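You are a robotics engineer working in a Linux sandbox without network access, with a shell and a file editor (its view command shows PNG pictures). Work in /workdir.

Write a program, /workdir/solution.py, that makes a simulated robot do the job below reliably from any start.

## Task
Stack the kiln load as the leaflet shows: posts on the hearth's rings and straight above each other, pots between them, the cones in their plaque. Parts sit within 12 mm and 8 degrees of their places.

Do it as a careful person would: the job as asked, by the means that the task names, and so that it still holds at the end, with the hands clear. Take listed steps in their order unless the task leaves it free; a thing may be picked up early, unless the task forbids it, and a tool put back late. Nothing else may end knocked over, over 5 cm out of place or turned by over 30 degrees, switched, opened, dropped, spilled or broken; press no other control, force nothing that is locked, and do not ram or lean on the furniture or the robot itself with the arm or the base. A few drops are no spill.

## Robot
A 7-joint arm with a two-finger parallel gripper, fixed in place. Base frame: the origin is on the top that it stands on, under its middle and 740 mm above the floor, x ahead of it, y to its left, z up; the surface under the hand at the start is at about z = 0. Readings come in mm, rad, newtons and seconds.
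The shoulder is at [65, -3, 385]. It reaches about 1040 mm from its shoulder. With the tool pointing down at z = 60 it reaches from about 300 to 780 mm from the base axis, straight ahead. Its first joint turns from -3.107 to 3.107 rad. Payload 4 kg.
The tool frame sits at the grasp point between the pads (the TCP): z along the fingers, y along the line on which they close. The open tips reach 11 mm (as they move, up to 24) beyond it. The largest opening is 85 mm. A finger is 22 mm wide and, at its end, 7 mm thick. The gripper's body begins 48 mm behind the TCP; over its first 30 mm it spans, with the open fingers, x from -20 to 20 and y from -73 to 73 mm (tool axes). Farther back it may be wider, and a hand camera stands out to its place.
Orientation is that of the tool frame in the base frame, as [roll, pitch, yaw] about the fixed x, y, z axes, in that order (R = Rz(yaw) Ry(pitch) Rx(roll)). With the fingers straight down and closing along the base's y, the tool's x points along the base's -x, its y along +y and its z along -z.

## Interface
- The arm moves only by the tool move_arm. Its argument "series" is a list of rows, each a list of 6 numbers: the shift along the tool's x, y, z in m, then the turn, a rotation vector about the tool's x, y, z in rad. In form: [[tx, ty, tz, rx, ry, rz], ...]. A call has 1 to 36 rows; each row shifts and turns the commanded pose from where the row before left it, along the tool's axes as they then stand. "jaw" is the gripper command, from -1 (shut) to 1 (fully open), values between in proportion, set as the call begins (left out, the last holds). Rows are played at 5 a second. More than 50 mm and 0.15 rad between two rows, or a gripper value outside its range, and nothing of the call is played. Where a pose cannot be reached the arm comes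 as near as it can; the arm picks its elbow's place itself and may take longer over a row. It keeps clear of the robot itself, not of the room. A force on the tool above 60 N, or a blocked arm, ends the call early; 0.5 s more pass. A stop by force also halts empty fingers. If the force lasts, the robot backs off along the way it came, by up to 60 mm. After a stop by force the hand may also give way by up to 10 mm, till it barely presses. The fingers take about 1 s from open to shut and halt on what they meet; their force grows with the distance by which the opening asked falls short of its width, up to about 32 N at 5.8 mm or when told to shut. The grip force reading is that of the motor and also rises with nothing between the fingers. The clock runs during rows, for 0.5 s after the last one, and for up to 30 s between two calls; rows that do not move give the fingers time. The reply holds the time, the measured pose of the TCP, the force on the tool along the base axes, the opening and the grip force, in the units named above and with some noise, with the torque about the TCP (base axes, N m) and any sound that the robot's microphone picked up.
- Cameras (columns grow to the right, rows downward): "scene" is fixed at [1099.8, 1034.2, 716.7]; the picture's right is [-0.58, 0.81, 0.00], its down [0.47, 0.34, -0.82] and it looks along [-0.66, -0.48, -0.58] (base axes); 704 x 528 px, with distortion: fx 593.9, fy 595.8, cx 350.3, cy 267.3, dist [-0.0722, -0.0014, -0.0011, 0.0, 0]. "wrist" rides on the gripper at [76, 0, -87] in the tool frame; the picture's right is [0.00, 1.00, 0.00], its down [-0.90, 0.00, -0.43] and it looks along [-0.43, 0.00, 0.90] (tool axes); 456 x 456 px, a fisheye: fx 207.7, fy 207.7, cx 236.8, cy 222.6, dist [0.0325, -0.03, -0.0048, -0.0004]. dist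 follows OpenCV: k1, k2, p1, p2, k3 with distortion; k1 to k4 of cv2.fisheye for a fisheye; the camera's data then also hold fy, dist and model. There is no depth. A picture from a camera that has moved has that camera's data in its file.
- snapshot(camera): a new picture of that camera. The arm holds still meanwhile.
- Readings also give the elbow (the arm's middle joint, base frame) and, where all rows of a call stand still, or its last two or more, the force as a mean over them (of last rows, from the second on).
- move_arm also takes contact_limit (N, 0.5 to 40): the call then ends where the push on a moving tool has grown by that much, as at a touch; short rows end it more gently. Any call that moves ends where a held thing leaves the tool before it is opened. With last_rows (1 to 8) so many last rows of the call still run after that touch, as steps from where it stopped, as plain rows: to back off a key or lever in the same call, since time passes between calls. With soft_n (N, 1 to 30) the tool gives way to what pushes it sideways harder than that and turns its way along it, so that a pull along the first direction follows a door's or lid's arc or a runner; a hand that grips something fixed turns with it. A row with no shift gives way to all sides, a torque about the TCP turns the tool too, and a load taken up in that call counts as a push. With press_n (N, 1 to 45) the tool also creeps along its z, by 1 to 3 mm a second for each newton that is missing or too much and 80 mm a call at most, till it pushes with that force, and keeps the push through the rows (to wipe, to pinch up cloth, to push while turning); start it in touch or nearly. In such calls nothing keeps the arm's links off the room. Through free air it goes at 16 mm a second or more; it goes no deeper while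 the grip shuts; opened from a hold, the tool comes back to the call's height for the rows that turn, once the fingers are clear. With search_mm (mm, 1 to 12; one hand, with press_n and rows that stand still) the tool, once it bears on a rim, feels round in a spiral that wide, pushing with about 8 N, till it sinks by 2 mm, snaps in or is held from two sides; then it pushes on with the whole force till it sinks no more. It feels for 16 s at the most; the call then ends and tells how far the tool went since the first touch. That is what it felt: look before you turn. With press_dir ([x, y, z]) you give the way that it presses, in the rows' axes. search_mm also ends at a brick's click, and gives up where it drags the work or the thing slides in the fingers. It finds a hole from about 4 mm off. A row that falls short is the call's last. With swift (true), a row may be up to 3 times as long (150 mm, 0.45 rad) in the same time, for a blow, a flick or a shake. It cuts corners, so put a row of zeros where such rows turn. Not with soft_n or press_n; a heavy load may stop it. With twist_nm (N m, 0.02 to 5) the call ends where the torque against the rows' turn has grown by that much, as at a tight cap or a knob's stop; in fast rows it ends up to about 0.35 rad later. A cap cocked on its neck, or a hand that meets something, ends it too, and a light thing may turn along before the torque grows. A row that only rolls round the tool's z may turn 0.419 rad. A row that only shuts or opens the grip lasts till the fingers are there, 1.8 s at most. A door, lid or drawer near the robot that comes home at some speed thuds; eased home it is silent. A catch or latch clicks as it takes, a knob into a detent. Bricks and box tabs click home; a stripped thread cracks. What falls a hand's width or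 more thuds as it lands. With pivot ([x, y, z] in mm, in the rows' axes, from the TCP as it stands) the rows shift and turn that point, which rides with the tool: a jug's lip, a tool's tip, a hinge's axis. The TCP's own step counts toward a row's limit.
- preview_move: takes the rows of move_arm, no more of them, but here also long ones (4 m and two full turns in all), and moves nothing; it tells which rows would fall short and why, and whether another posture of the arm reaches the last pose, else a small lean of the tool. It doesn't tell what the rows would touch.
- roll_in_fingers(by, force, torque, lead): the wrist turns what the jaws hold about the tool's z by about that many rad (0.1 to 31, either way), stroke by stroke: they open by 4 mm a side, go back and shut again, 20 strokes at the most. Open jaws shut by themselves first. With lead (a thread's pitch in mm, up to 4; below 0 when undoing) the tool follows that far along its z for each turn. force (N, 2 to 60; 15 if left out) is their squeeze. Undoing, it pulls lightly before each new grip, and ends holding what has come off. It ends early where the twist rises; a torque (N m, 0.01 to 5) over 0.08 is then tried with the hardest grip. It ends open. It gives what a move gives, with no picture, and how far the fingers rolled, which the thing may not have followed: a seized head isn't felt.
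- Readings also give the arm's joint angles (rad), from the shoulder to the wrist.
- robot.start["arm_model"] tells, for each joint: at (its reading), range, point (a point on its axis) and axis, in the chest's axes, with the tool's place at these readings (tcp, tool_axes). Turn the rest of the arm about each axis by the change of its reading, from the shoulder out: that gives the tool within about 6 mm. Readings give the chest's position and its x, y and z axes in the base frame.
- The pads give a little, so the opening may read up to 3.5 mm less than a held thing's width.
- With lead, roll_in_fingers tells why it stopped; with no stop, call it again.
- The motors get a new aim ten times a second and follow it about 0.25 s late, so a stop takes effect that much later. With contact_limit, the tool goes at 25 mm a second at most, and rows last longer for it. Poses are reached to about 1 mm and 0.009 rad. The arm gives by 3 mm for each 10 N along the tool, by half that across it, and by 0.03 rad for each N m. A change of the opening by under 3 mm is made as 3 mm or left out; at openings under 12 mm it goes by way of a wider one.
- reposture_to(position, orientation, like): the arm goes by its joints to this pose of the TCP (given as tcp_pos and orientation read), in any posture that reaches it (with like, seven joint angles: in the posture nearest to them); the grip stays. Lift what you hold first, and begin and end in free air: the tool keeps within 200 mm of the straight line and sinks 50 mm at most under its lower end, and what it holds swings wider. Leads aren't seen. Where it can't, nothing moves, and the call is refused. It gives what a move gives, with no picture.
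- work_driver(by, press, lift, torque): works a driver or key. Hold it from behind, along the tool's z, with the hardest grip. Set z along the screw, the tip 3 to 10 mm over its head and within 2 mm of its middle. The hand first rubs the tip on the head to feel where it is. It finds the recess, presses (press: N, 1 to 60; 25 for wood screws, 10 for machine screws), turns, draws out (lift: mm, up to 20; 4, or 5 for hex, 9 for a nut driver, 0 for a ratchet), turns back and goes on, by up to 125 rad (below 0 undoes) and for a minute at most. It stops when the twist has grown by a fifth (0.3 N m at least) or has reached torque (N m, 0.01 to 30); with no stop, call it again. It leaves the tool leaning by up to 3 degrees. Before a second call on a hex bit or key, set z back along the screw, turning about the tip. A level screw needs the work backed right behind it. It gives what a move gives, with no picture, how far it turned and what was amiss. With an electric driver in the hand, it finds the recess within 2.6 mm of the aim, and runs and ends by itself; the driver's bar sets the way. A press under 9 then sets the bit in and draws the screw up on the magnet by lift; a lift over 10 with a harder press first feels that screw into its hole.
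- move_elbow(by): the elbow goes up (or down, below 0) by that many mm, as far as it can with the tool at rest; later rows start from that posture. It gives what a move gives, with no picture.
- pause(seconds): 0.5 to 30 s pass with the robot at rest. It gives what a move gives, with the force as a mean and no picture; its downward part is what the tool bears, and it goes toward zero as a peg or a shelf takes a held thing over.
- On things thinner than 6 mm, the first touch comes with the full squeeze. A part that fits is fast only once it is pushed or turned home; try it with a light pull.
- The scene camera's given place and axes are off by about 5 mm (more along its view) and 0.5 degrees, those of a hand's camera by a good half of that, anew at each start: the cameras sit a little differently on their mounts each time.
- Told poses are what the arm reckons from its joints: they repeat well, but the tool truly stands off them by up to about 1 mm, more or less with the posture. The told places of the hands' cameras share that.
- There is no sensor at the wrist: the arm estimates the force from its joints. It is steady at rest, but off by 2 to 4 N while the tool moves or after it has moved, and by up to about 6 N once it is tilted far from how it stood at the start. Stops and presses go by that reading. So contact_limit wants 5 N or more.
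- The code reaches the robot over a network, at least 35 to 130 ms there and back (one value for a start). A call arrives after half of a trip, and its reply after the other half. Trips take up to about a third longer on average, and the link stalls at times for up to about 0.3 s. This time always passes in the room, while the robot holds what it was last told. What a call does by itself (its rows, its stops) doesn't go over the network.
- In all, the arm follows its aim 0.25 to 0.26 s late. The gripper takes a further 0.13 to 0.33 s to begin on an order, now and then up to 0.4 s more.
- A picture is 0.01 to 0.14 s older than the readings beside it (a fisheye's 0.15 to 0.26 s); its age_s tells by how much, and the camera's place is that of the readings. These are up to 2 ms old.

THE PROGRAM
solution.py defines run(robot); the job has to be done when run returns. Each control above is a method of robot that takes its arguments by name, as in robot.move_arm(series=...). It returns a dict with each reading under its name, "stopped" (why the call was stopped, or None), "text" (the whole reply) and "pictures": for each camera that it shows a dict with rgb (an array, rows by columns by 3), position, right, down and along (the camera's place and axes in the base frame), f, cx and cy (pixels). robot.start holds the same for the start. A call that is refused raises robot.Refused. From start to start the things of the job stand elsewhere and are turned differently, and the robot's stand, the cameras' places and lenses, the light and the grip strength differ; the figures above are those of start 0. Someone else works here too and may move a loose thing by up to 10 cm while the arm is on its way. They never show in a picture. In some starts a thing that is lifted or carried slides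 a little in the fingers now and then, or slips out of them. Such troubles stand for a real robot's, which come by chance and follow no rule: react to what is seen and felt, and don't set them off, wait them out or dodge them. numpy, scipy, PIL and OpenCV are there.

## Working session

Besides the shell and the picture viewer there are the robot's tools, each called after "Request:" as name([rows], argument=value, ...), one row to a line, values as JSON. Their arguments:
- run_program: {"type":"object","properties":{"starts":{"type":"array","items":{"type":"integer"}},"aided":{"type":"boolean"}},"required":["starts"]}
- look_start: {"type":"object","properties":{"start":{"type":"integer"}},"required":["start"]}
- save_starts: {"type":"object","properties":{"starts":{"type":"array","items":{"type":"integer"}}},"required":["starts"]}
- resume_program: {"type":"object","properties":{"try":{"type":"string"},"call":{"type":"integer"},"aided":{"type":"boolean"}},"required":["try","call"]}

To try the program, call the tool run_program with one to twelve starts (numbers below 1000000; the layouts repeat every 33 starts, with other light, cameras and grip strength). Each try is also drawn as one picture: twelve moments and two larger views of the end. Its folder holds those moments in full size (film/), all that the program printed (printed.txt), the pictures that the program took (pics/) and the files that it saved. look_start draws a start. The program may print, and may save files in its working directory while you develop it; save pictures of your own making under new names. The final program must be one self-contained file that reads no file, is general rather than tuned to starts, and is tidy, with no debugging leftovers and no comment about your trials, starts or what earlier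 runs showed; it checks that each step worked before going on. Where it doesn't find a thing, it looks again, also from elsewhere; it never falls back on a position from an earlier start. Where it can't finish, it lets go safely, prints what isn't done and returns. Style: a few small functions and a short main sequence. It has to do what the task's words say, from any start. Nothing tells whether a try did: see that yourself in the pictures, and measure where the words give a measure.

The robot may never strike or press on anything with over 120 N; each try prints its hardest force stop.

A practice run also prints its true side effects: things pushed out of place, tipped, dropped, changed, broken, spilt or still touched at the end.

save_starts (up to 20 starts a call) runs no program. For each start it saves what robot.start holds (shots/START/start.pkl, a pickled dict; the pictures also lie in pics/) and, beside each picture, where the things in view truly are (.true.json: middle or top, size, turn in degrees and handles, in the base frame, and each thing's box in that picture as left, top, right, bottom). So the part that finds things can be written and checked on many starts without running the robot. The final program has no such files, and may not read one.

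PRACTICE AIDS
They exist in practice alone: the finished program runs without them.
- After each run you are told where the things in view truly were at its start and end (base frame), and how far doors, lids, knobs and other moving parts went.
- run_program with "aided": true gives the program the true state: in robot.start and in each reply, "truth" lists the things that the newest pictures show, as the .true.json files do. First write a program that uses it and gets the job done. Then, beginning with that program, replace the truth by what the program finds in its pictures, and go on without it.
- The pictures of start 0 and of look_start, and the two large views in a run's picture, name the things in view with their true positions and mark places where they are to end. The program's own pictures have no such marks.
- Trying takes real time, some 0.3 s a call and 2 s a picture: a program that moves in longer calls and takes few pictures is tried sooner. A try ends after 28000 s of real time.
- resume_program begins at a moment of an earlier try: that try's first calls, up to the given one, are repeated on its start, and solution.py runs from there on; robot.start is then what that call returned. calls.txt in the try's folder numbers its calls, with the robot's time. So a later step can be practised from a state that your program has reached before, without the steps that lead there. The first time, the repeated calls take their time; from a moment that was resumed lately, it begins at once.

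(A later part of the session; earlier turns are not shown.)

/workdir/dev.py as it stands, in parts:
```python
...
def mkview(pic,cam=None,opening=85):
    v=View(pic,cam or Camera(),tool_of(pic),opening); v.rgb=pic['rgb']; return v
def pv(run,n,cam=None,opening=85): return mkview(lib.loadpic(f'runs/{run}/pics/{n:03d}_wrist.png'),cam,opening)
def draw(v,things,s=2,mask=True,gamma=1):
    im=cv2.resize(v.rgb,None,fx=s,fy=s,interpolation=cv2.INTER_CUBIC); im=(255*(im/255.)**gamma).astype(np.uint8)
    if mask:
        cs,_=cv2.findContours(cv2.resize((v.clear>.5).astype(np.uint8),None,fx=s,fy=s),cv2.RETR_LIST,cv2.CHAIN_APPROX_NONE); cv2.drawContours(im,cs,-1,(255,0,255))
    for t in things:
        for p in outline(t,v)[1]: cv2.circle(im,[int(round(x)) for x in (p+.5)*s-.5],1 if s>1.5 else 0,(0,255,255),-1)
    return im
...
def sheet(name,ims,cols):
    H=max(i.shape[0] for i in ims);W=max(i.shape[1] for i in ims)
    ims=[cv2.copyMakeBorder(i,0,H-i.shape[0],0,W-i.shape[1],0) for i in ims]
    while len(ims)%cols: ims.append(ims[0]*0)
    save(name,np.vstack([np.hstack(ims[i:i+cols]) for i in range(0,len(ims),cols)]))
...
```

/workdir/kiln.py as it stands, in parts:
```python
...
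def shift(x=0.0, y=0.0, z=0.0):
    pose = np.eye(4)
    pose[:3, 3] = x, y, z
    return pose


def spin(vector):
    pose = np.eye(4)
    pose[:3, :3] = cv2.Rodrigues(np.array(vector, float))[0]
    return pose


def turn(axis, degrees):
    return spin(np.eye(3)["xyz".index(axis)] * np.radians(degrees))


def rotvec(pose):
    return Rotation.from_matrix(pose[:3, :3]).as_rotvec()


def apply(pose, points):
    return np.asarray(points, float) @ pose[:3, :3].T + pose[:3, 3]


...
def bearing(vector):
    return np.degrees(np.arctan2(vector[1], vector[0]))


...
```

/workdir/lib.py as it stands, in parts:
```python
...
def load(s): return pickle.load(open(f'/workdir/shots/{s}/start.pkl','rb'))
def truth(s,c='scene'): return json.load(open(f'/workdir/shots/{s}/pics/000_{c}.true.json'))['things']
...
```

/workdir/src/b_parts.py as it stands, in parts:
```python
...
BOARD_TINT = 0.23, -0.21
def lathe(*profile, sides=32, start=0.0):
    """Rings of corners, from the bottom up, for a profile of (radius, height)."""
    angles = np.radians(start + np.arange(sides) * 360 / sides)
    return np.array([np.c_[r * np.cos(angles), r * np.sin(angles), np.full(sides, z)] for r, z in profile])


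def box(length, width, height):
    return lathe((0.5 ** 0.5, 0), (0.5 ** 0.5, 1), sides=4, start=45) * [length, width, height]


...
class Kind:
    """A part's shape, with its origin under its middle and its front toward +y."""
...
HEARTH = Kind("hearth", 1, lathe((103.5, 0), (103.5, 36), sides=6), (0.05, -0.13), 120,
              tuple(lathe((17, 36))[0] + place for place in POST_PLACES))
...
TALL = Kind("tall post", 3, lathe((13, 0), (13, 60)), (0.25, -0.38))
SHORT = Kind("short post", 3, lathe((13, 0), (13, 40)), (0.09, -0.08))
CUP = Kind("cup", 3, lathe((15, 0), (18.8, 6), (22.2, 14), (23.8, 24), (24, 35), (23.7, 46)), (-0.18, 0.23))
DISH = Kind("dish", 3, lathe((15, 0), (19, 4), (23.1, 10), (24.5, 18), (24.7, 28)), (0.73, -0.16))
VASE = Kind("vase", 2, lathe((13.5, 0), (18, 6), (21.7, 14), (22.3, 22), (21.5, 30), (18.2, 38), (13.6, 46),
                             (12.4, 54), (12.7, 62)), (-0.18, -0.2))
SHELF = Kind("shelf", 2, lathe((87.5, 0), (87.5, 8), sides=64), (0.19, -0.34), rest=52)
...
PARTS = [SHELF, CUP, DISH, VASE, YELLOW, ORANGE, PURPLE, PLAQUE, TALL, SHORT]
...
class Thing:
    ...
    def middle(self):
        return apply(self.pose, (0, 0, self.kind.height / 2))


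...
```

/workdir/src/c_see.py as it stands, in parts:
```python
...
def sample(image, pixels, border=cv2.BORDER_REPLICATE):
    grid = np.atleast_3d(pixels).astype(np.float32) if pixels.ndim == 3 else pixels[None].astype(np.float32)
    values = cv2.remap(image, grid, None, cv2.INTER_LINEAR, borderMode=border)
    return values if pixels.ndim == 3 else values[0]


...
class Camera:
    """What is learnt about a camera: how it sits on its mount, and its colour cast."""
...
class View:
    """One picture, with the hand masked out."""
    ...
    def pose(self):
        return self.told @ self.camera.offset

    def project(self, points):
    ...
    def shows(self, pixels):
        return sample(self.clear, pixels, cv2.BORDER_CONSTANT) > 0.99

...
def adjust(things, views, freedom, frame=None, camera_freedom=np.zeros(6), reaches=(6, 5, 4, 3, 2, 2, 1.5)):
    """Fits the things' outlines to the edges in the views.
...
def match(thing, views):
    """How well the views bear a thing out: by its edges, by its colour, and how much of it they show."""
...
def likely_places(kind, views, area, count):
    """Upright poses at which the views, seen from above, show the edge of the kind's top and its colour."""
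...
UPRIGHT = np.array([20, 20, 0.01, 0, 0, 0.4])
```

Request:
run_program(starts=[2,4,6,8,15,18])

```text
start 2: the program ran to its end; ended at 14 s after 8 calls; force stops 0; side effects: none; picture: runs/010_start2/film.png
truly, at the start (base frame, mm): tall kiln post middle [598.0, 325.0, 42.0], turned -180.0 degrees; sake cup middle [663.0, 325.0, 35.0], turned 180.0 degrees; tall kiln post middle [593.0, 420.0, 42.0], turned -91.0 degrees; sake cup middle [663.0, 407.0, 35.0], turned -180.0 degrees; tall kiln post middle [598.0, 475.0, 42.0], turned -180.0 degrees; sake cup middle [663.0, 489.0, 35.0], turned -180.0 degrees; round kiln shelf middle [800.0, 380.0, 56.0], turned -180.0 degrees; short kiln post middle [302.0, 325.0, 32.0], turned 180.0 degrees; sauce dish middle [183.0, 274.0, 21.0], turned -105.0 degrees; short kiln post middle [302.0, 400.0, 32.0], turned 180.0 degrees; sauce dish middle [417.0, 589.0, 26.0], turned -157.0 degrees; short kiln post middle [302.0, 475.0, 32.0], turned -180.0 degrees; sauce dish middle [132.0, 628.0, 20.0], turned 109.0 degrees; round kiln shelf middle [100.0, 380.0, 56.0], turned -180.0 degrees; bud vase middle [514.0, 570.0, 43.0], turned -67.0 degrees; bud vase middle [665.0, 572.0, 43.0], turned -116.0 degrees
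truly, at the end (base frame, mm): tall kiln post middle [598.0, 325.0, 42.0], turned -180.0 degrees; sake cup middle [663.0, 325.0, 35.0], turned 180.0 degrees; tall kiln post middle [593.0, 420.0, 42.0], turned -91.0 degrees; sake cup middle [663.0, 407.0, 35.0], turned -180.0 degrees; tall kiln post middle [598.0, 475.0, 42.0], turned -180.0 degrees; sake cup middle [663.0, 489.0, 35.0], turned -180.0 degrees; round kiln shelf middle [800.0, 380.0, 56.0], turned -180.0 degrees; short kiln post middle [302.0, 325.0, 32.0], turned 180.0 degrees; sauce dish middle [183.0, 274.0, 21.0], turned -105.0 degrees; short kiln post middle [302.0, 400.0, 32.0], turned 180.0 degrees; sauce dish middle [417.0, 589.0, 26.0], turned -157.0 degrees; short kiln post middle [302.0, 475.0, 32.0], turned -180.0 degrees; sauce dish middle [132.0, 628.0, 20.0], turned 109.0 degrees; round kiln shelf middle [100.0, 380.0, 56.0], turned -180.0 degrees; bud vase middle [514.0, 570.0, 43.0], turned -67.0 degrees; bud vase middle [665.0, 572.0, 43.0], turned -116.0 degrees

start 4: the program ran to its end; ended at 14 s after 8 calls; force stops 0; side effects: none; picture: runs/010_start4/film.png
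truly, at the start (base frame, mm): tall kiln post middle [591.0, 242.0, 42.0], turned 73.0 degrees; sake cup middle [663.0, 225.0, 35.0], turned -180.0 degrees; tall kiln post middle [608.0, 289.0, 42.0], turned 164.0 degrees; sake cup middle [663.0, 307.0, 35.0], turned -180.0 degrees; tall kiln post middle [604.0, 366.0, 42.0], turned -178.0 degrees; sake cup middle [663.0, 389.0, 35.0], turned -180.0 degrees; round kiln shelf middle [800.0, 280.0, 56.0], turned -180.0 degrees; short kiln post middle [302.0, 225.0, 32.0], turned 180.0 degrees; sauce dish middle [228.0, 194.0, 26.0], turned 81.0 degrees; short kiln post middle [302.0, 300.0, 32.0], turned 180.0 degrees; sauce dish middle [237.0, 307.0, 26.0], turned -180.0 degrees; short kiln post middle [302.0, 375.0, 32.0], turned -180.0 degrees; sauce dish middle [378.0, 487.0, 26.0], turned 94.0 degrees; round kiln shelf middle [100.0, 280.0, 56.0], turned -180.0 degrees; bud vase middle [635.0, 497.0, 43.0], turned 140.0 degrees; bud vase middle [806.0, 423.0, 43.0], turned -52.0 degrees
truly, at the end (base frame, mm): tall kiln post middle [591.0, 242.0, 42.0], turned 73.0 degrees; sake cup middle [663.0, 225.0, 35.0], turned -180.0 degrees; tall kiln post middle [608.0, 289.0, 42.0], turned 164.0 degrees; sake cup middle [663.0, 307.0, 35.0], turned -180.0 degrees; tall kiln post middle [604.0, 366.0, 42.0], turned -178.0 degrees; sake cup middle [663.0, 389.0, 35.0], turned -180.0 degrees; round kiln shelf middle [800.0, 280.0, 56.0], turned -180.0 degrees; short kiln post middle [302.0, 225.0, 32.0], turned 180.0 degrees; sauce dish middle [228.0, 194.0, 26.0], turned 81.0 degrees; short kiln post middle [302.0, 300.0, 32.0], turned 180.0 degrees; sauce dish middle [237.0, 307.0, 26.0], turned -180.0 degrees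; short kiln post middle [302.0, 375.0, 32.0], turned -180.0 degrees; sauce dish middle [378.0, 487.0, 26.0], turned 94.0 degrees; round kiln shelf middle [100.0, 280.0, 56.0], turned -180.0 degrees; bud vase middle [635.0, 497.0, 43.0], turned 140.0 degrees; bud vase middle [806.0, 423.0, 43.0], turned -52.0 degrees

start 6: the program ran to its end; ended at 14 s after 8 calls; force stops 0; side effects: none; picture: runs/010_start6/film.png
truly, at the start (base frame, mm): tall kiln post middle [598.0, 325.0, 42.0], turned -180.0 degrees; sake cup middle [663.0, 325.0, 35.0], turned 180.0 degrees; tall kiln post middle [598.0, 400.0, 42.0], turned -180.0 degrees; sake cup middle [663.0, 407.0, 35.0], turned -180.0 degrees; tall kiln post middle [598.0, 475.0, 42.0], turned -180.0 degrees; sake cup middle [663.0, 489.0, 35.0], turned -180.0 degrees; round kiln shelf middle [800.0, 380.0, 56.0], turned -180.0 degrees; short kiln post middle [302.0, 325.0, 32.0], turned 180.0 degrees; sauce dish middle [237.0, 325.0, 26.0], turned -180.0 degrees; short kiln post middle [302.0, 400.0, 32.0], turned 180.0 degrees; sauce dish middle [237.0, 407.0, 26.0], turned -180.0 degrees; short kiln post middle [302.0, 475.0, 32.0], turned -180.0 degrees; sauce dish middle [474.0, 593.0, 26.0], turned 145.0 degrees; round kiln shelf middle [100.0, 380.0, 56.0], turned -180.0 degrees; bud vase middle [651.0, 567.0, 43.0], turned -166.0 degrees; bud vase middle [823.0, 599.0, 43.0], turned 9.0 degrees
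truly, at the end (base frame, mm): tall kiln post middle [598.0, 325.0, 42.0], turned -180.0 degrees; sake cup middle [663.0, 325.0, 35.0], turned 180.0 degrees; tall kiln post middle [598.0, 400.0, 42.0], turned -180.0 degrees; sake cup middle [663.0, 407.0, 35.0], turned -180.0 degrees; tall kiln post middle [598.0, 475.0, 42.0], turned -180.0 degrees; sake cup middle [663.0, 489.0, 35.0], turned -180.0 degrees; round kiln shelf middle [800.0, 380.0, 56.0], turned -180.0 degrees; short kiln post middle [302.0, 325.0, 32.0], turned 180.0 degrees; sauce dish middle [237.0, 325.0, 26.0], turned -180.0 degrees; short kiln post middle [302.0, 400.0, 32.0], turned 180.0 degrees; sauce dish middle [237.0, 407.0, 26.0], turned -180.0 degrees; short kiln post middle [302.0, 475.0, 32.0], turned -180.0 degrees; sauce dish middle [474.0, 593.0, 26.0], turned 145.0 degrees; round kiln shelf middle [100.0, 380.0, 56.0], turned -180.0 degrees; bud vase middle [651.0, 567.0, 43.0], turned -166.0 degrees; bud vase middle [823.0, 599.0, 43.0], turned 9.0 degrees

start 8: the program ran to its end; ended at 13 s after 8 calls; force stops 0; side effects: none; picture: runs/010_start8/film.png
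truly, at the start (base frame, mm): tall kiln post middle [598.0, 325.0, 42.0], turned -180.0 degrees; sake cup middle [663.0, 325.0, 35.0], turned 180.0 degrees; tall kiln post middle [598.0, 400.0, 42.0], turned -180.0 degrees; sake cup middle [663.0, 407.0, 35.0], turned -180.0 degrees; tall kiln post middle [598.0, 475.0, 42.0], turned -180.0 degrees; sake cup middle [663.0, 489.0, 35.0], turned -180.0 degrees; round kiln shelf middle [800.0, 380.0, 56.0], turned -180.0 degrees; short kiln post middle [302.0, 325.0, 32.0], turned 180.0 degrees; sauce dish middle [237.0, 325.0, 26.0], turned -180.0 degrees; short kiln post middle [302.0, 400.0, 32.0], turned 180.0 degrees; sauce dish middle [238.0, 469.0, 26.0], turned -68.0 degrees; short kiln post middle [302.0, 475.0, 32.0], turned -180.0 degrees; sauce dish middle [402.0, 581.0, 26.0], turned 22.0 degrees; round kiln shelf middle [100.0, 380.0, 56.0], turned -180.0 degrees; bud vase middle [685.0, 562.0, 43.0], turned -81.0 degrees; bud vase middle [563.0, 575.0, 43.0], turned -9.0 degrees
truly, at the end (base frame, mm): tall kiln post middle [598.0, 325.0, 42.0], turned -180.0 degrees; sake cup middle [663.0, 325.0, 35.0], turned 180.0 degrees; tall kiln post middle [598.0, 400.0, 42.0], turned -180.0 degrees; sake cup middle [663.0, 407.0, 35.0], turned -180.0 degrees; tall kiln post middle [598.0, 475.0, 42.0], turned -180.0 degrees; sake cup middle [663.0, 489.0, 35.0], turned -180.0 degrees; round kiln shelf middle [800.0, 380.0, 56.0], turned -180.0 degrees; short kiln post middle [302.0, 325.0, 32.0], turned 180.0 degrees; sauce dish middle [237.0, 325.0, 26.0], turned -180.0 degrees; short kiln post middle [302.0, 400.0, 32.0], turned 180.0 degrees; sauce dish middle [238.0, 469.0, 26.0], turned -68.0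 degrees; short kiln post middle [302.0, 475.0, 32.0], turned -180.0 degrees; sauce dish middle [402.0, 581.0, 26.0], turned 22.0 degrees; round kiln shelf middle [100.0, 380.0, 56.0], turned -180.0 degrees; bud vase middle [685.0, 562.0, 43.0], turned -81.0 degrees; bud vase middle [563.0, 575.0, 43.0], turned -9.0 degrees

start 15: the program ran to its end; ended at 18 s after 8 calls; force stops 0; side effects: none; picture: runs/010_start15/film.png
truly, at the start (base frame, mm): tall kiln post middle [582.0, -264.0, 42.0], turned 135.0 degrees; sake cup middle [618.0, -309.0, 35.0], turned 17.0 degrees; tall kiln post middle [635.0, -210.0, 42.0], turned 135.0 degrees; sake cup middle [686.0, -251.0, 35.0], turned 135.0 degrees; tall kiln post middle [702.0, -144.0, 42.0], turned -96.0 degrees; sake cup middle [744.0, -193.0, 35.0], turned 135.0 degrees; round kiln shelf middle [764.0, -367.0, 56.0], turned 135.0 degrees; short kiln post middle [373.0, -54.0, 32.0], turned 135.0 degrees; sauce dish middle [374.0, 43.0, 26.0], turned 12.0 degrees; short kiln post middle [426.0, -1.0, 32.0], turned 135.0 degrees; sauce dish middle [389.0, 306.0, 26.0], turned 135.0 degrees; short kiln post middle [479.0, 52.0, 32.0], turned 135.0 degrees; sauce dish middle [443.0, 108.0, 26.0], turned 135.0 degrees; round kiln shelf middle [269.0, 127.0, 56.0], turned 135.0 degrees; bud vase middle [810.0, -121.0, 43.0], turned 37.0 degrees; bud vase middle [897.0, -232.0, 43.0], turned 42.0 degrees
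truly, at the end (base frame, mm): tall kiln post middle [582.0, -264.0, 42.0], turned 135.0 degrees; sake cup middle [618.0, -309.0, 35.0], turned 17.0 degrees; tall kiln post middle [635.0, -210.0, 42.0], turned 135.0 degrees; sake cup middle [686.0, -251.0, 35.0], turned 135.0 degrees; tall kiln post middle [702.0, -144.0, 42.0], turned -96.0 degrees; sake cup middle [744.0, -193.0, 35.0], turned 135.0 degrees; round kiln shelf middle [764.0, -367.0, 56.0], turned 135.0 degrees; short kiln post middle [373.0, -54.0, 32.0], turned 135.0 degrees; sauce dish middle [374.0, 43.0, 26.0], turned 12.0 degrees; short kiln post middle [426.0, -1.0, 32.0], turned 135.0 degrees; sauce dish middle [389.0, 306.0, 26.0], turned 135.0 degrees; short kiln post middle [479.0, 52.0, 32.0], turned 135.0 degrees; sauce dish middle [443.0, 108.0, 26.0], turned 135.0 degrees; round kiln shelf middle [269.0, 127.0, 56.0], turned 135.0 degrees; bud vase middle [810.0, -121.0, 43.0], turned 37.0 degrees; bud vase middle [897.0, -232.0, 43.0], turned 42.0 degrees

start 18: the program ran to its end; ended at 14 s after 8 calls; force stops 0; side effects: none; picture: runs/010_start18/film.png
truly, at the start (base frame, mm): tall kiln post middle [602.0, 313.0, 42.0], turned 65.0 degrees; sake cup middle [663.0, 325.0, 35.0], turned -180.0 degrees; tall kiln post middle [598.0, 400.0, 42.0], turned -180.0 degrees; sake cup middle [663.0, 407.0, 35.0], turned -180.0 degrees; tall kiln post middle [598.0, 475.0, 42.0], turned -180.0 degrees; sake cup middle [663.0, 489.0, 35.0], turned -180.0 degrees; round kiln shelf middle [800.0, 380.0, 56.0], turned -180.0 degrees; short kiln post middle [302.0, 325.0, 32.0], turned 180.0 degrees; sauce dish middle [205.0, 294.0, 26.0], turned -81.0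 degrees; short kiln post middle [302.0, 400.0, 32.0], turned 180.0 degrees; sauce dish middle [237.0, 407.0, 26.0], turned -180.0 degrees; short kiln post middle [302.0, 475.0, 32.0], turned -180.0 degrees; sauce dish middle [74.0, 629.0, 20.0], turned 55.0 degrees; round kiln shelf middle [100.0, 380.0, 56.0], turned -180.0 degrees; bud vase middle [838.0, 565.0, 43.0], turned -33.0 degrees; bud vase middle [673.0, 578.0, 43.0], turned -172.0 degrees
truly, at the end (base frame, mm): tall kiln post middle [602.0, 313.0, 42.0], turned 65.0 degrees; sake cup middle [663.0, 325.0, 35.0], turned -180.0 degrees; tall kiln post middle [598.0, 400.0, 42.0], turned -180.0 degrees; sake cup middle [663.0, 407.0, 35.0], turned -180.0 degrees; tall kiln post middle [598.0, 475.0, 42.0], turned -180.0 degrees; sake cup middle [663.0, 489.0, 35.0], turned -180.0 degrees; round kiln shelf middle [800.0, 380.0, 56.0], turned -180.0 degrees; short kiln post middle [302.0, 325.0, 32.0], turned 180.0 degrees; sauce dish middle [205.0, 294.0, 26.0], turned -81.0 degrees; short kiln post middle [302.0, 400.0, 32.0], turned 180.0 degrees; sauce dish middle [237.0, 407.0, 26.0], turned -180.0 degrees; short kiln post middle [302.0, 475.0, 32.0], turned -180.0 degrees; sauce dish middle [74.0, 629.0, 20.0], turned 55.0 degrees; round kiln shelf middle [100.0, 380.0, 56.0], turned -180.0 degrees; bud vase middle [838.0, 565.0, 43.0], turned -33.0 degrees; bud vase middle [673.0, 578.0, 43.0], turned -172.0 degrees
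```

```bash
cd /workdir; ls runs; ls runs/010*/pics
```

```text
003_start15
004_start0
005_start0
006_start0
007_start0
008_start0
009_start0
010_start15
010_start18
010_start2
010_start4
010_start6
010_start8
runs/010_start15/pics:
000_scene.json
000_scene.png
000_wrist.json
000_wrist.png
003_wrist.json
003_wrist.png
005_wrist.json
005_wrist.png
008_wrist.json
008_wrist.png
010_wrist.json
010_wrist.png

runs/010_start18/pics:
000_scene.json
000_scene.png
000_wrist.json
000_wrist.png
002_wrist.json
002_wrist.png
005_wrist.json
005_wrist.png
007_wrist.json
007_wrist.png
010_wrist.json
010_wrist.png

runs/010_start2/pics:
000_scene.json
000_scene.png
000_wrist.json
000_wrist.png
002_wrist.json
002_wrist.png
005_wrist.json
005_wrist.png
007_wrist.json
007_wrist.png
010_wrist.json
010_wrist.png

runs/010_start4/pics:
000_scene.json
000_scene.png
000_wrist.json
000_wrist.png
002_wrist.json
002_wrist.png
005_wrist.json
005_wrist.png
007_wrist.json
007_wrist.png
010_wrist.json
010_wrist.png

runs/010_start6/pics:
000_scene.json
000_scene.png
000_wrist.json
000_wrist.png
002_wrist.json
002_wrist.png
005_wrist.json
005_wrist.png
007_wrist.json
007_wrist.png
010_wrist.json
010_wrist.png

runs/010_start8/pics:
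000_scene.json
000_scene.png
000_wrist.json
000_wrist.png
002_wrist.json
002_wrist.png
005_wrist.json
005_wrist.png
007_wrist.json
007_wrist.png
010_wrist.json
010_wrist.png
```

```bash
cd /workdir; cat >> dev.py <<'EOF'
import glob,os
def calls(run):
    f=open(f'/workdir/runs/{run}/calls.pkl','rb'); out=[]; files=sorted(glob.glob(f'/workdir/runs/{run}/pics/*.png'),key=lambda p:int(os.path.basename(p).split('_')[0]))
    while 1:
        try: out.append(pickle.load(f))
        except EOFError: break
    for name,kw,r in out:
        for c,p in r['pictures'].items():
            k=next(x for x in files if x.endswith(c+'.png')); files.remove(k); p['rgb']=cv2.imread(k)[:,:,::-1].copy(); p['file']=os.path.basename(k)
    return out
def rpose(r):
    p=shift(*r['tcp_pos']); p[:3,:3]=Rotation.from_euler('xyz',r['orientation']).as_matrix(); return p
def wviews(cs,cam):
    vs=[]
    for n,kw,r in cs:
        if 'wrist' in r['pictures']:
            p=r['pictures']['wrist']; v=View(p,cam,rpose(r),r['gripper_width']); v.rgb=p['rgb']; v.file=p['file']; v.reading=r; vs.append(v)
    return vs
NAMES={'tall kiln post':TALL,'short kiln post':SHORT,'sake cup':CUP,'sauce dish':DISH,'round kiln shelf':SHELF,'bud vase':VASE}
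def true_things(s): return [(NAMES[t['name']],np.array(t['centre']),t['tilt']) for t in lib.truth(s)]
EOF
cat > tmp/t3.py <<'EOF'
from dev import *
ims=[]
for s in (2,6,18):
    vs=wviews(calls(f'010_start{s}'),Camera()); ims+=[draw(v,[],.8,mask=False) for v in vs[1:]]
sheet('a',ims,4)
EOF
python3 tmp/t3.py
```

```text
Traceback (most recent call last):
  File "/workdir/tmp/t3.py", line 4, in <module>
    vs=wviews(calls(f'010_start{s}'),Camera()); ims+=[draw(v,[],.8,mask=False) for v in vs[1:]]
  File "/workdir/dev.py", line 48, in wviews
    p=r['pictures']['wrist']; v=View(p,cam,rpose(r),r['gripper_width']); v.rgb=p['rgb']; v.file=p['file']; v.reading=r; vs.append(v)
                                           ~~~~~^^^
  File "/workdir/dev.py", line 43, in rpose
    p=shift(*r['tcp_pos']); p[:3,:3]=Rotation.from_euler('xyz',r['orientation']).as_matrix(); return p
             ~^^^^^^^^^^^
KeyError: 'tcp_pos'
```

View /workdir/tmp/a.png

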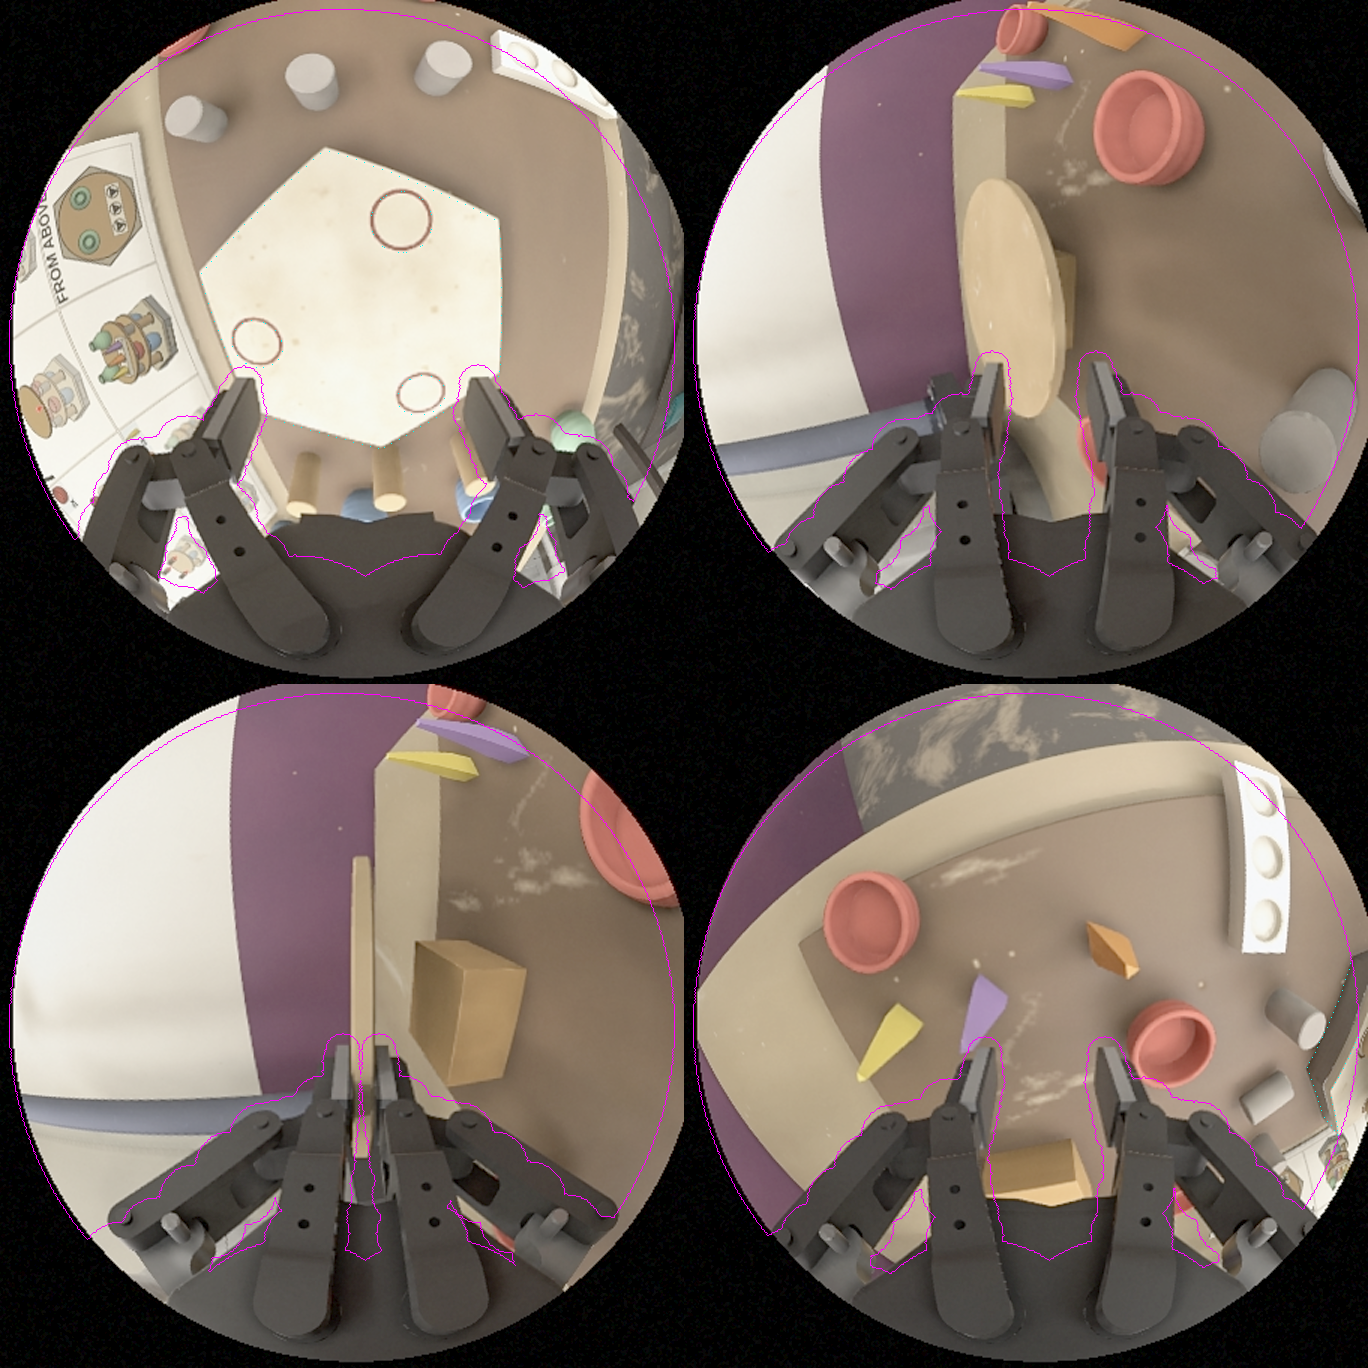

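```bash
cd /workdir; python3 - <<'EOF'
s=open('dev.py').read()
s=s.replace("""    for n,kw,r in cs:
        if 'wrist' in r['pictures']:
            p=r['pictures']['wrist'];""","""    for n,kw,r0 in cs:
        if 'tcp_pos' in r0: r=r0
        if 'wrist' in r0['pictures']:
            p=r0['pictures']['wrist'];""")
open('dev.py','w').write(s)
EOF
python3 tmp/t3.py && python3 -c "
from dev import *
c=calls('010_start2'); print({k:v for k,v in c[2][2].items() if k!='pictures'}, c[2][2]['pictures']['wrist'].keys()); print(c[1][2]['text'])"
```

```text
{'stopped': None, 'text': 'taken', 'taken': ''} dict_keys(['position', 'right', 'down', 'along', 'f', 'cx', 'cy', 'fy', 'dist', 'model', 'age_s', 'rgb', 'file'])
clock: 4.4
tcp_pos: [219.6, 398.0, 272.2]
orientation: [3.138, -0.002, 1.743]
ft_force: [-0.9, -1.2, 1.8]
mean force: [-0.69, -1.0, 1.36]
moment: [0.18, -0.19, 0.06]
gripper_width: 85.2
grip_force: 0.0
joint angles: [1.321, 0.428, 0.185, 1.782, -0.093, 0.937, 0.646]
elbow: [109.0, 169.0, 767.1]
joints allow a turn about the tool's z of: [2.618, -3.665]
chest position: [-0.1, 0.1, 384.9]
chest axes: [[1.0, 0.0, 0.0], [0.0, 1.0, 0.0], [0.0, 0.0, 1.0]]
```

View /workdir/tmp/a.png

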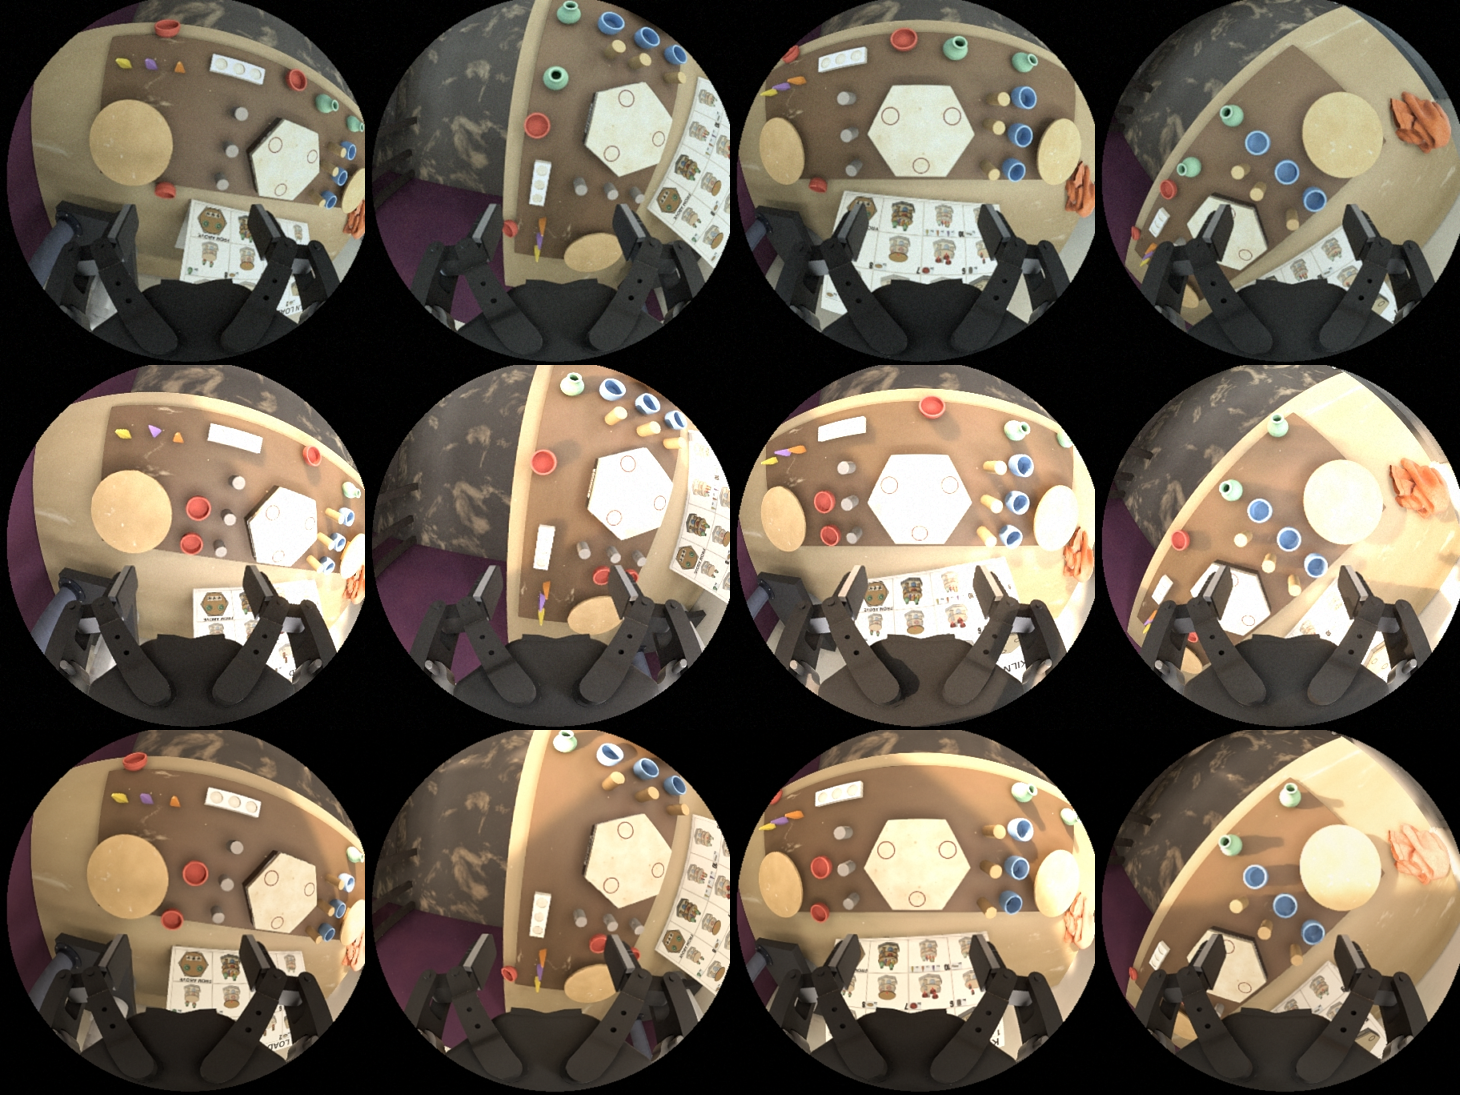

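```bash
cd /workdir; cat > tmp/t3.py <<'EOF'
from dev import *
import sys
for s in (2,4,6,8,15,18):
    cs=calls(f'010_start{s}'); cam=Camera(); vs=wviews(cs,cam); v=mkview(cs[0][2]['pictures']['scene']); res=[]
    for p in likely_places(HEARTH,[v],[(-200,-700),(900,900)],1):
        for k in (0,60):
            t=Thing(HEARTH,p@turn('z',k)); adjust([t],[v],UPRIGHT); res.append((match(t,[v])[0],t))
    H=max(res,key=lambda r:r[0])[1]; H.pose=max((H.pose@turn('z',k) for k in (0,120,240)),key=lambda p:p[:2,1]@(p[:2,3]-[60,0]))
    adjust([H],vs,UPRIGHT,camera_freedom=np.array([3,3,3,.006,.006,.006]),reaches=(12,10,8,6,4,3,2,2))
    g=apply(H.pose,[(x,y,0) for x in range(-420,421,20) for y in range(-100,200,20)])
    cam.cast=np.median(np.vstack([sample(v.tints,v.project(g))[v.shows(v.project(g))] for v in vs]),0)-BOARD_TINT
    print(s,H.pose[:3,3],bearing(H.pose[:3,0]),cam.offset[:3,3],rotvec(cam.offset)*1000,cam.cast)
    c=apply(H.pose,[(x,y,0) for x in (-500,500) for y in (-220,260)])[:,:2]; area=(c.min(0),c.max(0)); T=true_things(s)
    for kind in PARTS:
        t0=time.time(); out=[]
        for p in likely_places(kind,vs,area,kind.count+3):
            best=[]
            for yaw in (range(0,120,30) if kind.repeat==120 else [0]):
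                t=Thing(kind,p@turn('z',yaw)); adjust([t],vs,np.array([20,20,4,0,0,.4]),reaches=(5,4,3,2,1.5)); best.append((match(t,vs),t))
            m,t=max(best,key=lambda b:b[0][0]); d=[norm(c-t.middle) for k,c,_ in T if k is kind]
            out.append(f"{m[0]:.2f}/{m[1]:.2f}"+(f"*{min(d):.1f}" if d and min(d)<20 else '' if d else f"({t.middle[0]:.0f},{t.middle[1]:.0f})"))
        print('  ',kind.name,*out,f'{time.time()-t0:.1f}s')
EOF
python3 tmp/t3.py
```

```text
2 [450.74 400.18  12.  ] -0.24584396753975316 [-0.88  0.8   0.58] [-1.84 -0.8  -2.63] [-0.12  0.01]
   shelf 0.89/0.94*1.2 0.95/0.91*2.1 0.48/0.51 0.18/0.85 0.18/0.78 0.4s
   cup 0.81/0.85*1.2 0.83/0.88*0.8 0.72/0.85*0.7 0.31/0.62*17.0 0.24/0.59*18.9 0.55/0.01 0.7s
   dish 0.84/0.98*3.8 0.63/0.97*5.2 0.55/0.99*4.2 0.77/0.04 0.76/0.03 0.74/0.04 0.7s
   vase 0.85/0.92*1.4 0.83/0.91*1.7 0.53/0.00 0.57/0.00 0.49/0.00 0.6s
   yellow cone 0.20/0.39(326,204) 0.13/0.30(934,617) 0.11/0.26(405,201) 0.06/0.34(608,466) 0.8s
   orange cone 0.11/0.42(405,201) 0.20/0.44(326,204) 0.13/0.37(934,617) 0.06/0.52(608,466) 0.8s
   purple cone 0.20/0.01(326,204) 0.66/0.80(122,541) 0.13/0.02(934,617) 0.06/0.00(608,466) 0.7s
   plaque 0.79/0.59(287,565) 0.37/0.52(316,563) 0.39/0.54(255,565) 0.32/0.22(220,628) 0.8s
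   tall post 0.70/0.91*1.3 0.76/0.92*1.0 0.67/0.93*1.2 0.44/0.07 0.40/0.07 0.27/0.77 0.4s
   short post 0.81/0.88*1.3 0.85/0.90*1.3 0.77/0.91*1.1 0.63/0.93 0.48/0.98 0.48/0.88 0.5s
4 [450.8  300.09  12.  ] -0.10675251476425174 [ 0.63 -0.01 -1.61] [ 2.19 -4.89  2.38] [-0.07 -0.01]
   shelf 0.90/0.91*1.5 0.89/0.89*1.0 0.28/0.77 0.29/0.83 0.49/0.44 0.2s
   cup 0.82/0.81*1.1 0.84/0.87*0.5 0.74/0.82*0.8 0.21/0.53*19.9 0.60/0.02 0.62/0.00 0.5s
   dish 0.84/0.97*2.4 0.88/0.98*1.8 0.72/0.97*4.1 0.37/0.74*16.1 0.78/0.05 0.51/0.07 0.5s
   vase 0.73/0.84*1.7 0.81/0.84*3.8 0.43/0.00 0.50/0.00 0.41/0.00 0.6s
   yellow cone 0.64/0.95(48,434) 0.10/0.31(703,523) 0.14/0.23(548,99) 0.13/0.34(615,357) 0.5s
   orange cone 0.07/0.40(437,96) 0.14/0.31(548,99) 0.10/0.41(703,523) 0.08/0.41(192,221) 0.6s
   purple cone 0.07/0.04(437,96) 0.66/0.75(121,440) 0.10/0.01(703,523) 0.14/0.05(548,99) 0.5s
   plaque 0.74/0.48(286,464) 0.36/0.05(291,500) 0.36/0.44(256,465) 0.34/0.22(518,529) 0.8s
   tall post 0.71/0.93*0.9 0.84/0.92*1.0 0.74/0.93*0.7 0.39/0.09 0.46/0.11 0.18/0.70 0.4s
   short post 0.85/0.85*1.4 0.79/0.86*1.4 0.68/0.81*1.0 0.52/0.93 0.45/0.92 0.48/0.90 0.4s
6 [449.86 401.    12.  ] -0.2653737516111113 [ 2.39  1.49 -4.83] [-4.43 -3.06  4.3 ] [-0.04  0.  ]
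   shelf 0.95/0.92*1.4 0.87/0.37*1.3 0.19/0.81 0.39/0.31 0.14/0.84 0.2s
   cup 0.83/0.72*1.5 0.79/0.69*0.8 0.69/0.60*0.6 0.50/0.00 0.78/0.00 0.32/0.45*15.9 0.5s
   dish 0.76/0.94*3.6 0.87/0.99*1.3 0.83/0.98*2.5 0.67/0.12 0.21/0.72 0.39/0.78*18.3 0.5s
   vase 0.75/0.50*1.2 0.68/0.64*4.7 0.51/0.07 0.48/0.06 0.42/0.05 0.5s
   yellow cone 0.69/0.93(67,541) 0.02/0.34(448,620) 0.14/0.28(609,464) 0.20/0.31(818,618) 0.6s
   orange cone 0.22/0.45(182,324) 0.34/0.56(85,469) 0.14/0.44(609,464) 0.20/0.22(818,618) 0.5s
   purple cone 0.28/0.13(832,586) 0.74/0.83(126,551) 0.22/0.00(182,324) 0.12/0.05(611,467) 0.5s
   plaque 0.57/0.64(286,565) 0.33/0.64(262,564) 0.39/0.56(561,630) 0.39/0.55(610,629) 0.8s
   tall post 0.81/0.65*0.9 0.79/0.65*0.8 0.73/0.65*1.1 0.39/0.23 0.30/0.20 0.36/0.48 0.4s
   short post 0.83/0.90*1.0 0.83/0.87*1.1 0.79/0.88*1.4 0.49/0.78 0.37/0.80 0.32/0.21 0.4s
8 [450.34 399.72  12.  ] -0.04456412309074787 [ 3.22  0.19 -2.57] [-1.17 -5.16  0.78] [-0.02 -0.03]
   shelf 0.94/0.92*1.0 0.90/0.54*0.9 0.41/0.45 0.27/0.85 0.18/0.83 0.2s
   cup 0.84/0.80*1.4 0.81/0.80*1.0 0.79/0.77*0.5 0.82/0.00 0.84/0.00 0.27/0.49*17.5 0.4s
   dish 0.87/0.96*3.4 0.92/0.97*1.8 0.89/0.97*1.7 0.75/0.07 0.68/0.08 0.71/0.06 0.4s
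   vase 0.81/0.75*1.7 0.78/0.70*1.9 0.50/0.03 0.45/0.03 0.44/0.02 0.4s
   yellow cone 0.70/0.90(67,539) 0.18/0.28(325,194) 0.00/0.32(939,613) -0.09/0.25(869,631) 0.5s
   orange cone 0.10/0.40(403,198) 0.18/0.33(325,194) 0.00/0.39(939,613) -0.09/0.32(869,631) 0.5s
   purple cone 0.65/0.86(121,539) 0.18/0.07(325,194) 0.00/0.01(939,613) -0.09/0.05(871,630) 0.5s
   plaque 0.79/0.76(286,574) 0.44/0.67(288,544) 0.34/0.71(288,604) 0.35/0.32(213,625) 0.8s
   tall post 0.82/0.69*1.1 0.78/0.67*0.8 0.74/0.68*1.2 0.43/0.16 0.43/0.13 0.25/0.67 0.4s
   short post 0.88/0.84*1.2 0.83/0.83*0.6 0.88/0.83*0.9 0.66/0.88 0.58/0.88 0.59/0.71 0.4s
15 [ 531.2 -106.9   12. ] -45.237065030962384 [ 2.42 -0.4   3.92] [-1.07 -8.9  -0.83] [ 0.01 -0.04]
   shelf 0.95/0.93*2.2 0.90/0.65*2.7 0.19/0.84 0.23/0.91 0.02/0.82 0.3s
   cup 0.85/0.88*2.7 0.85/0.87*2.7 0.74/0.82*2.9 0.83/0.00 0.83/0.00 0.16/0.51*18.5 0.8s
   dish 0.91/0.99*2.7 0.91/0.99*2.4 0.70/0.98*5.9 0.53/0.98*11.1 0.73/0.04 0.33/0.85*17.0 1.0s
   vase 0.74/0.88*3.0 0.78/0.88*4.6 0.56/0.03 0.49/0.02 0.46/0.01 0.8s
   yellow cone 0.22/0.36(360,-193) -0.12/0.19(919,214) 0.12/0.34(647,-221) 0.15/0.16(468,-323) 0.8s
   orange cone 0.22/0.40(360,-193) -0.12/0.25(919,214) 0.18/0.42(385,-216) 0.14/0.37(383,-194) 0.8s
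   purple cone -0.12/0.10(919,214) 0.13/0.06(386,-193) -0.27/0.00(867,-551) 0.01/0.07(907,261) 0.8s
   plaque 0.70/0.65(532,125) 0.34/0.56(553,103) 0.34/0.61(509,148) 0.30/0.13(560,147) 1.6s
   tall post 0.76/0.83*2.2 0.76/0.78*2.2 0.68/0.87*1.5 0.26/0.28 0.39/0.10 0.25/0.71 0.8s
   short post 0.87/0.88*2.0 0.87/0.89*2.1 0.80/0.89*1.8 0.53/0.73 0.58/0.70 0.54/0.71 0.8s
18 [450.26 400.72  12.  ] -0.14451651998355347 [ 5.05  0.82 -0.43] [ 2.64 -1.15 -1.87] [-0.01 -0.05]
   shelf 0.92/0.96*1.5 0.85/0.50*0.9 0.48/0.55 0.18/0.85 0.17/0.53 0.2s
   cup 0.82/0.66*0.6 0.75/0.83*0.4 0.74/0.89*1.4 0.80/0.00 0.73/0.00 0.46/0.15 0.4s
   dish 0.83/0.98*4.6 0.88/0.99*1.5 0.65/0.98*5.5 0.64/0.10 0.34/0.60 0.45/0.08 0.4s
   vase 0.72/0.44*3.3 0.52/0.00 0.80/0.55*0.7 0.45/0.01 0.45/0.00 0.4s
   yellow cone 0.06/0.36(608,467) 0.12/0.31(818,619) 0.07/0.30(933,615) -0.03/0.26(860,631) 0.5s
   orange cone 0.06/0.52(608,467) 0.13/0.51(170,319) 0.07/0.25(933,615) -0.03/0.28(860,631) 0.5s
   purple cone 0.67/0.81(121,541) 0.06/0.00(608,467) 0.12/0.05(818,619) 0.07/0.05(933,615) 0.6s
   plaque 0.81/0.80(286,565) 0.40/0.71(254,566) 0.38/0.71(315,565) 0.42/0.50(555,632) 1.1s
   tall post 0.80/0.93*0.4 0.66/0.87*0.3 0.67/0.94*0.5 0.40/0.24 0.40/0.45 0.43/0.18 0.6s
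   short post 0.88/0.91*0.9 0.86/0.88*0.8 0.81/0.89*0.9 0.63/0.71 0.59/0.72 0.47/0.73 0.6s
```

```bash
cd /workdir; cat >> dev.py <<'EOF'
def setup(run,n=5):
    cs=calls(run); cam=Camera(); vs=wviews(cs,cam); v=mkview(cs[0][2]['pictures']['scene']); res=[]
    for p in likely_places(HEARTH,[v],[(-200,-700),(900,900)],1):
        for k in (0,60):
            t=Thing(HEARTH,p@turn('z',k)); adjust([t],[v],UPRIGHT); res.append((match(t,[v])[0],t))
    H=max(res,key=lambda r:r[0])[1]; H.pose=max((H.pose@turn('z',k) for k in (0,120,240)),key=lambda p:p[:2,1]@(p[:2,3]-[60,0]))
    adjust([H],vs[:n],UPRIGHT,camera_freedom=np.array([3,3,3,.006,.006,.006]),reaches=(12,10,8,6,4,3,2,2))
    g=apply(H.pose,[(x,y,0) for x in range(-420,421,20) for y in range(-100,200,20)])
    cam.cast=np.median(np.vstack([sample(v.tints,v.project(g))[v.shows(v.project(g))] for v in vs[:n]]),0)-BOARD_TINT
    return cs,vs,H,v
def wire(im,v,t,s,col=(0,255,255)):
    R=t.kind.rings; L=[np.r_[r,r[:1]] for r in R]+[R[:,i] for i in range(0,R.shape[1],max(1,R.shape[1]//4))]
    for l in L:
        P=np.vstack([np.linspace(a,b,12) for a,b in zip(l,l[1:])]); cv2.polylines(im,[((v.project(apply(t.pose,P))+.5)*s).astype(np.int32)],0,col)
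    return im
EOF
cat > tmp/t3.py <<'EOF'
from dev import *
cs,vs,H,sv=setup('010_start4')
PL=Thing(Kind('p',1,box(217,350,30),(0,0)),shift(13.5,40,70)); PO=Thing(Kind('p',1,lathe((25,0),(25,900)),(0,0)),shift(-50,178,100)); B=Thing(Kind('p',1,box(880,330,12),(0,0)),H.pose@shift(0,50,-12))
ims=[]
for v in (vs[0],vs[1]):
    im=draw(v,[],1.7,mask=False,gamma=.5)
    for t in (PL,PO,B,Thing(SHELF,shift(100,280,52))): wire(im,v,t,1.7)
    ims.append(im)
cam=Camera(); e=np.load('tmp/e1.npy'); cam.offset=shift(*e[:3])@spin(-e[3:6])
for n in (57,60):
    v=pv('008_start0',n,cam,8); im=draw(v,[],1.7,mask=False,gamma=.6); t=Thing(Kind('p',1,box(60,60,40),(0,0)),shift(100,380,12)); wire(im,v,t,1.7); wire(im,v,PO,1.7); wire(im,v,PL,1.7); ims.append(im)
sheet('a',ims,2)
EOF
python3 tmp/t3.py
```

```text
(no output)
```

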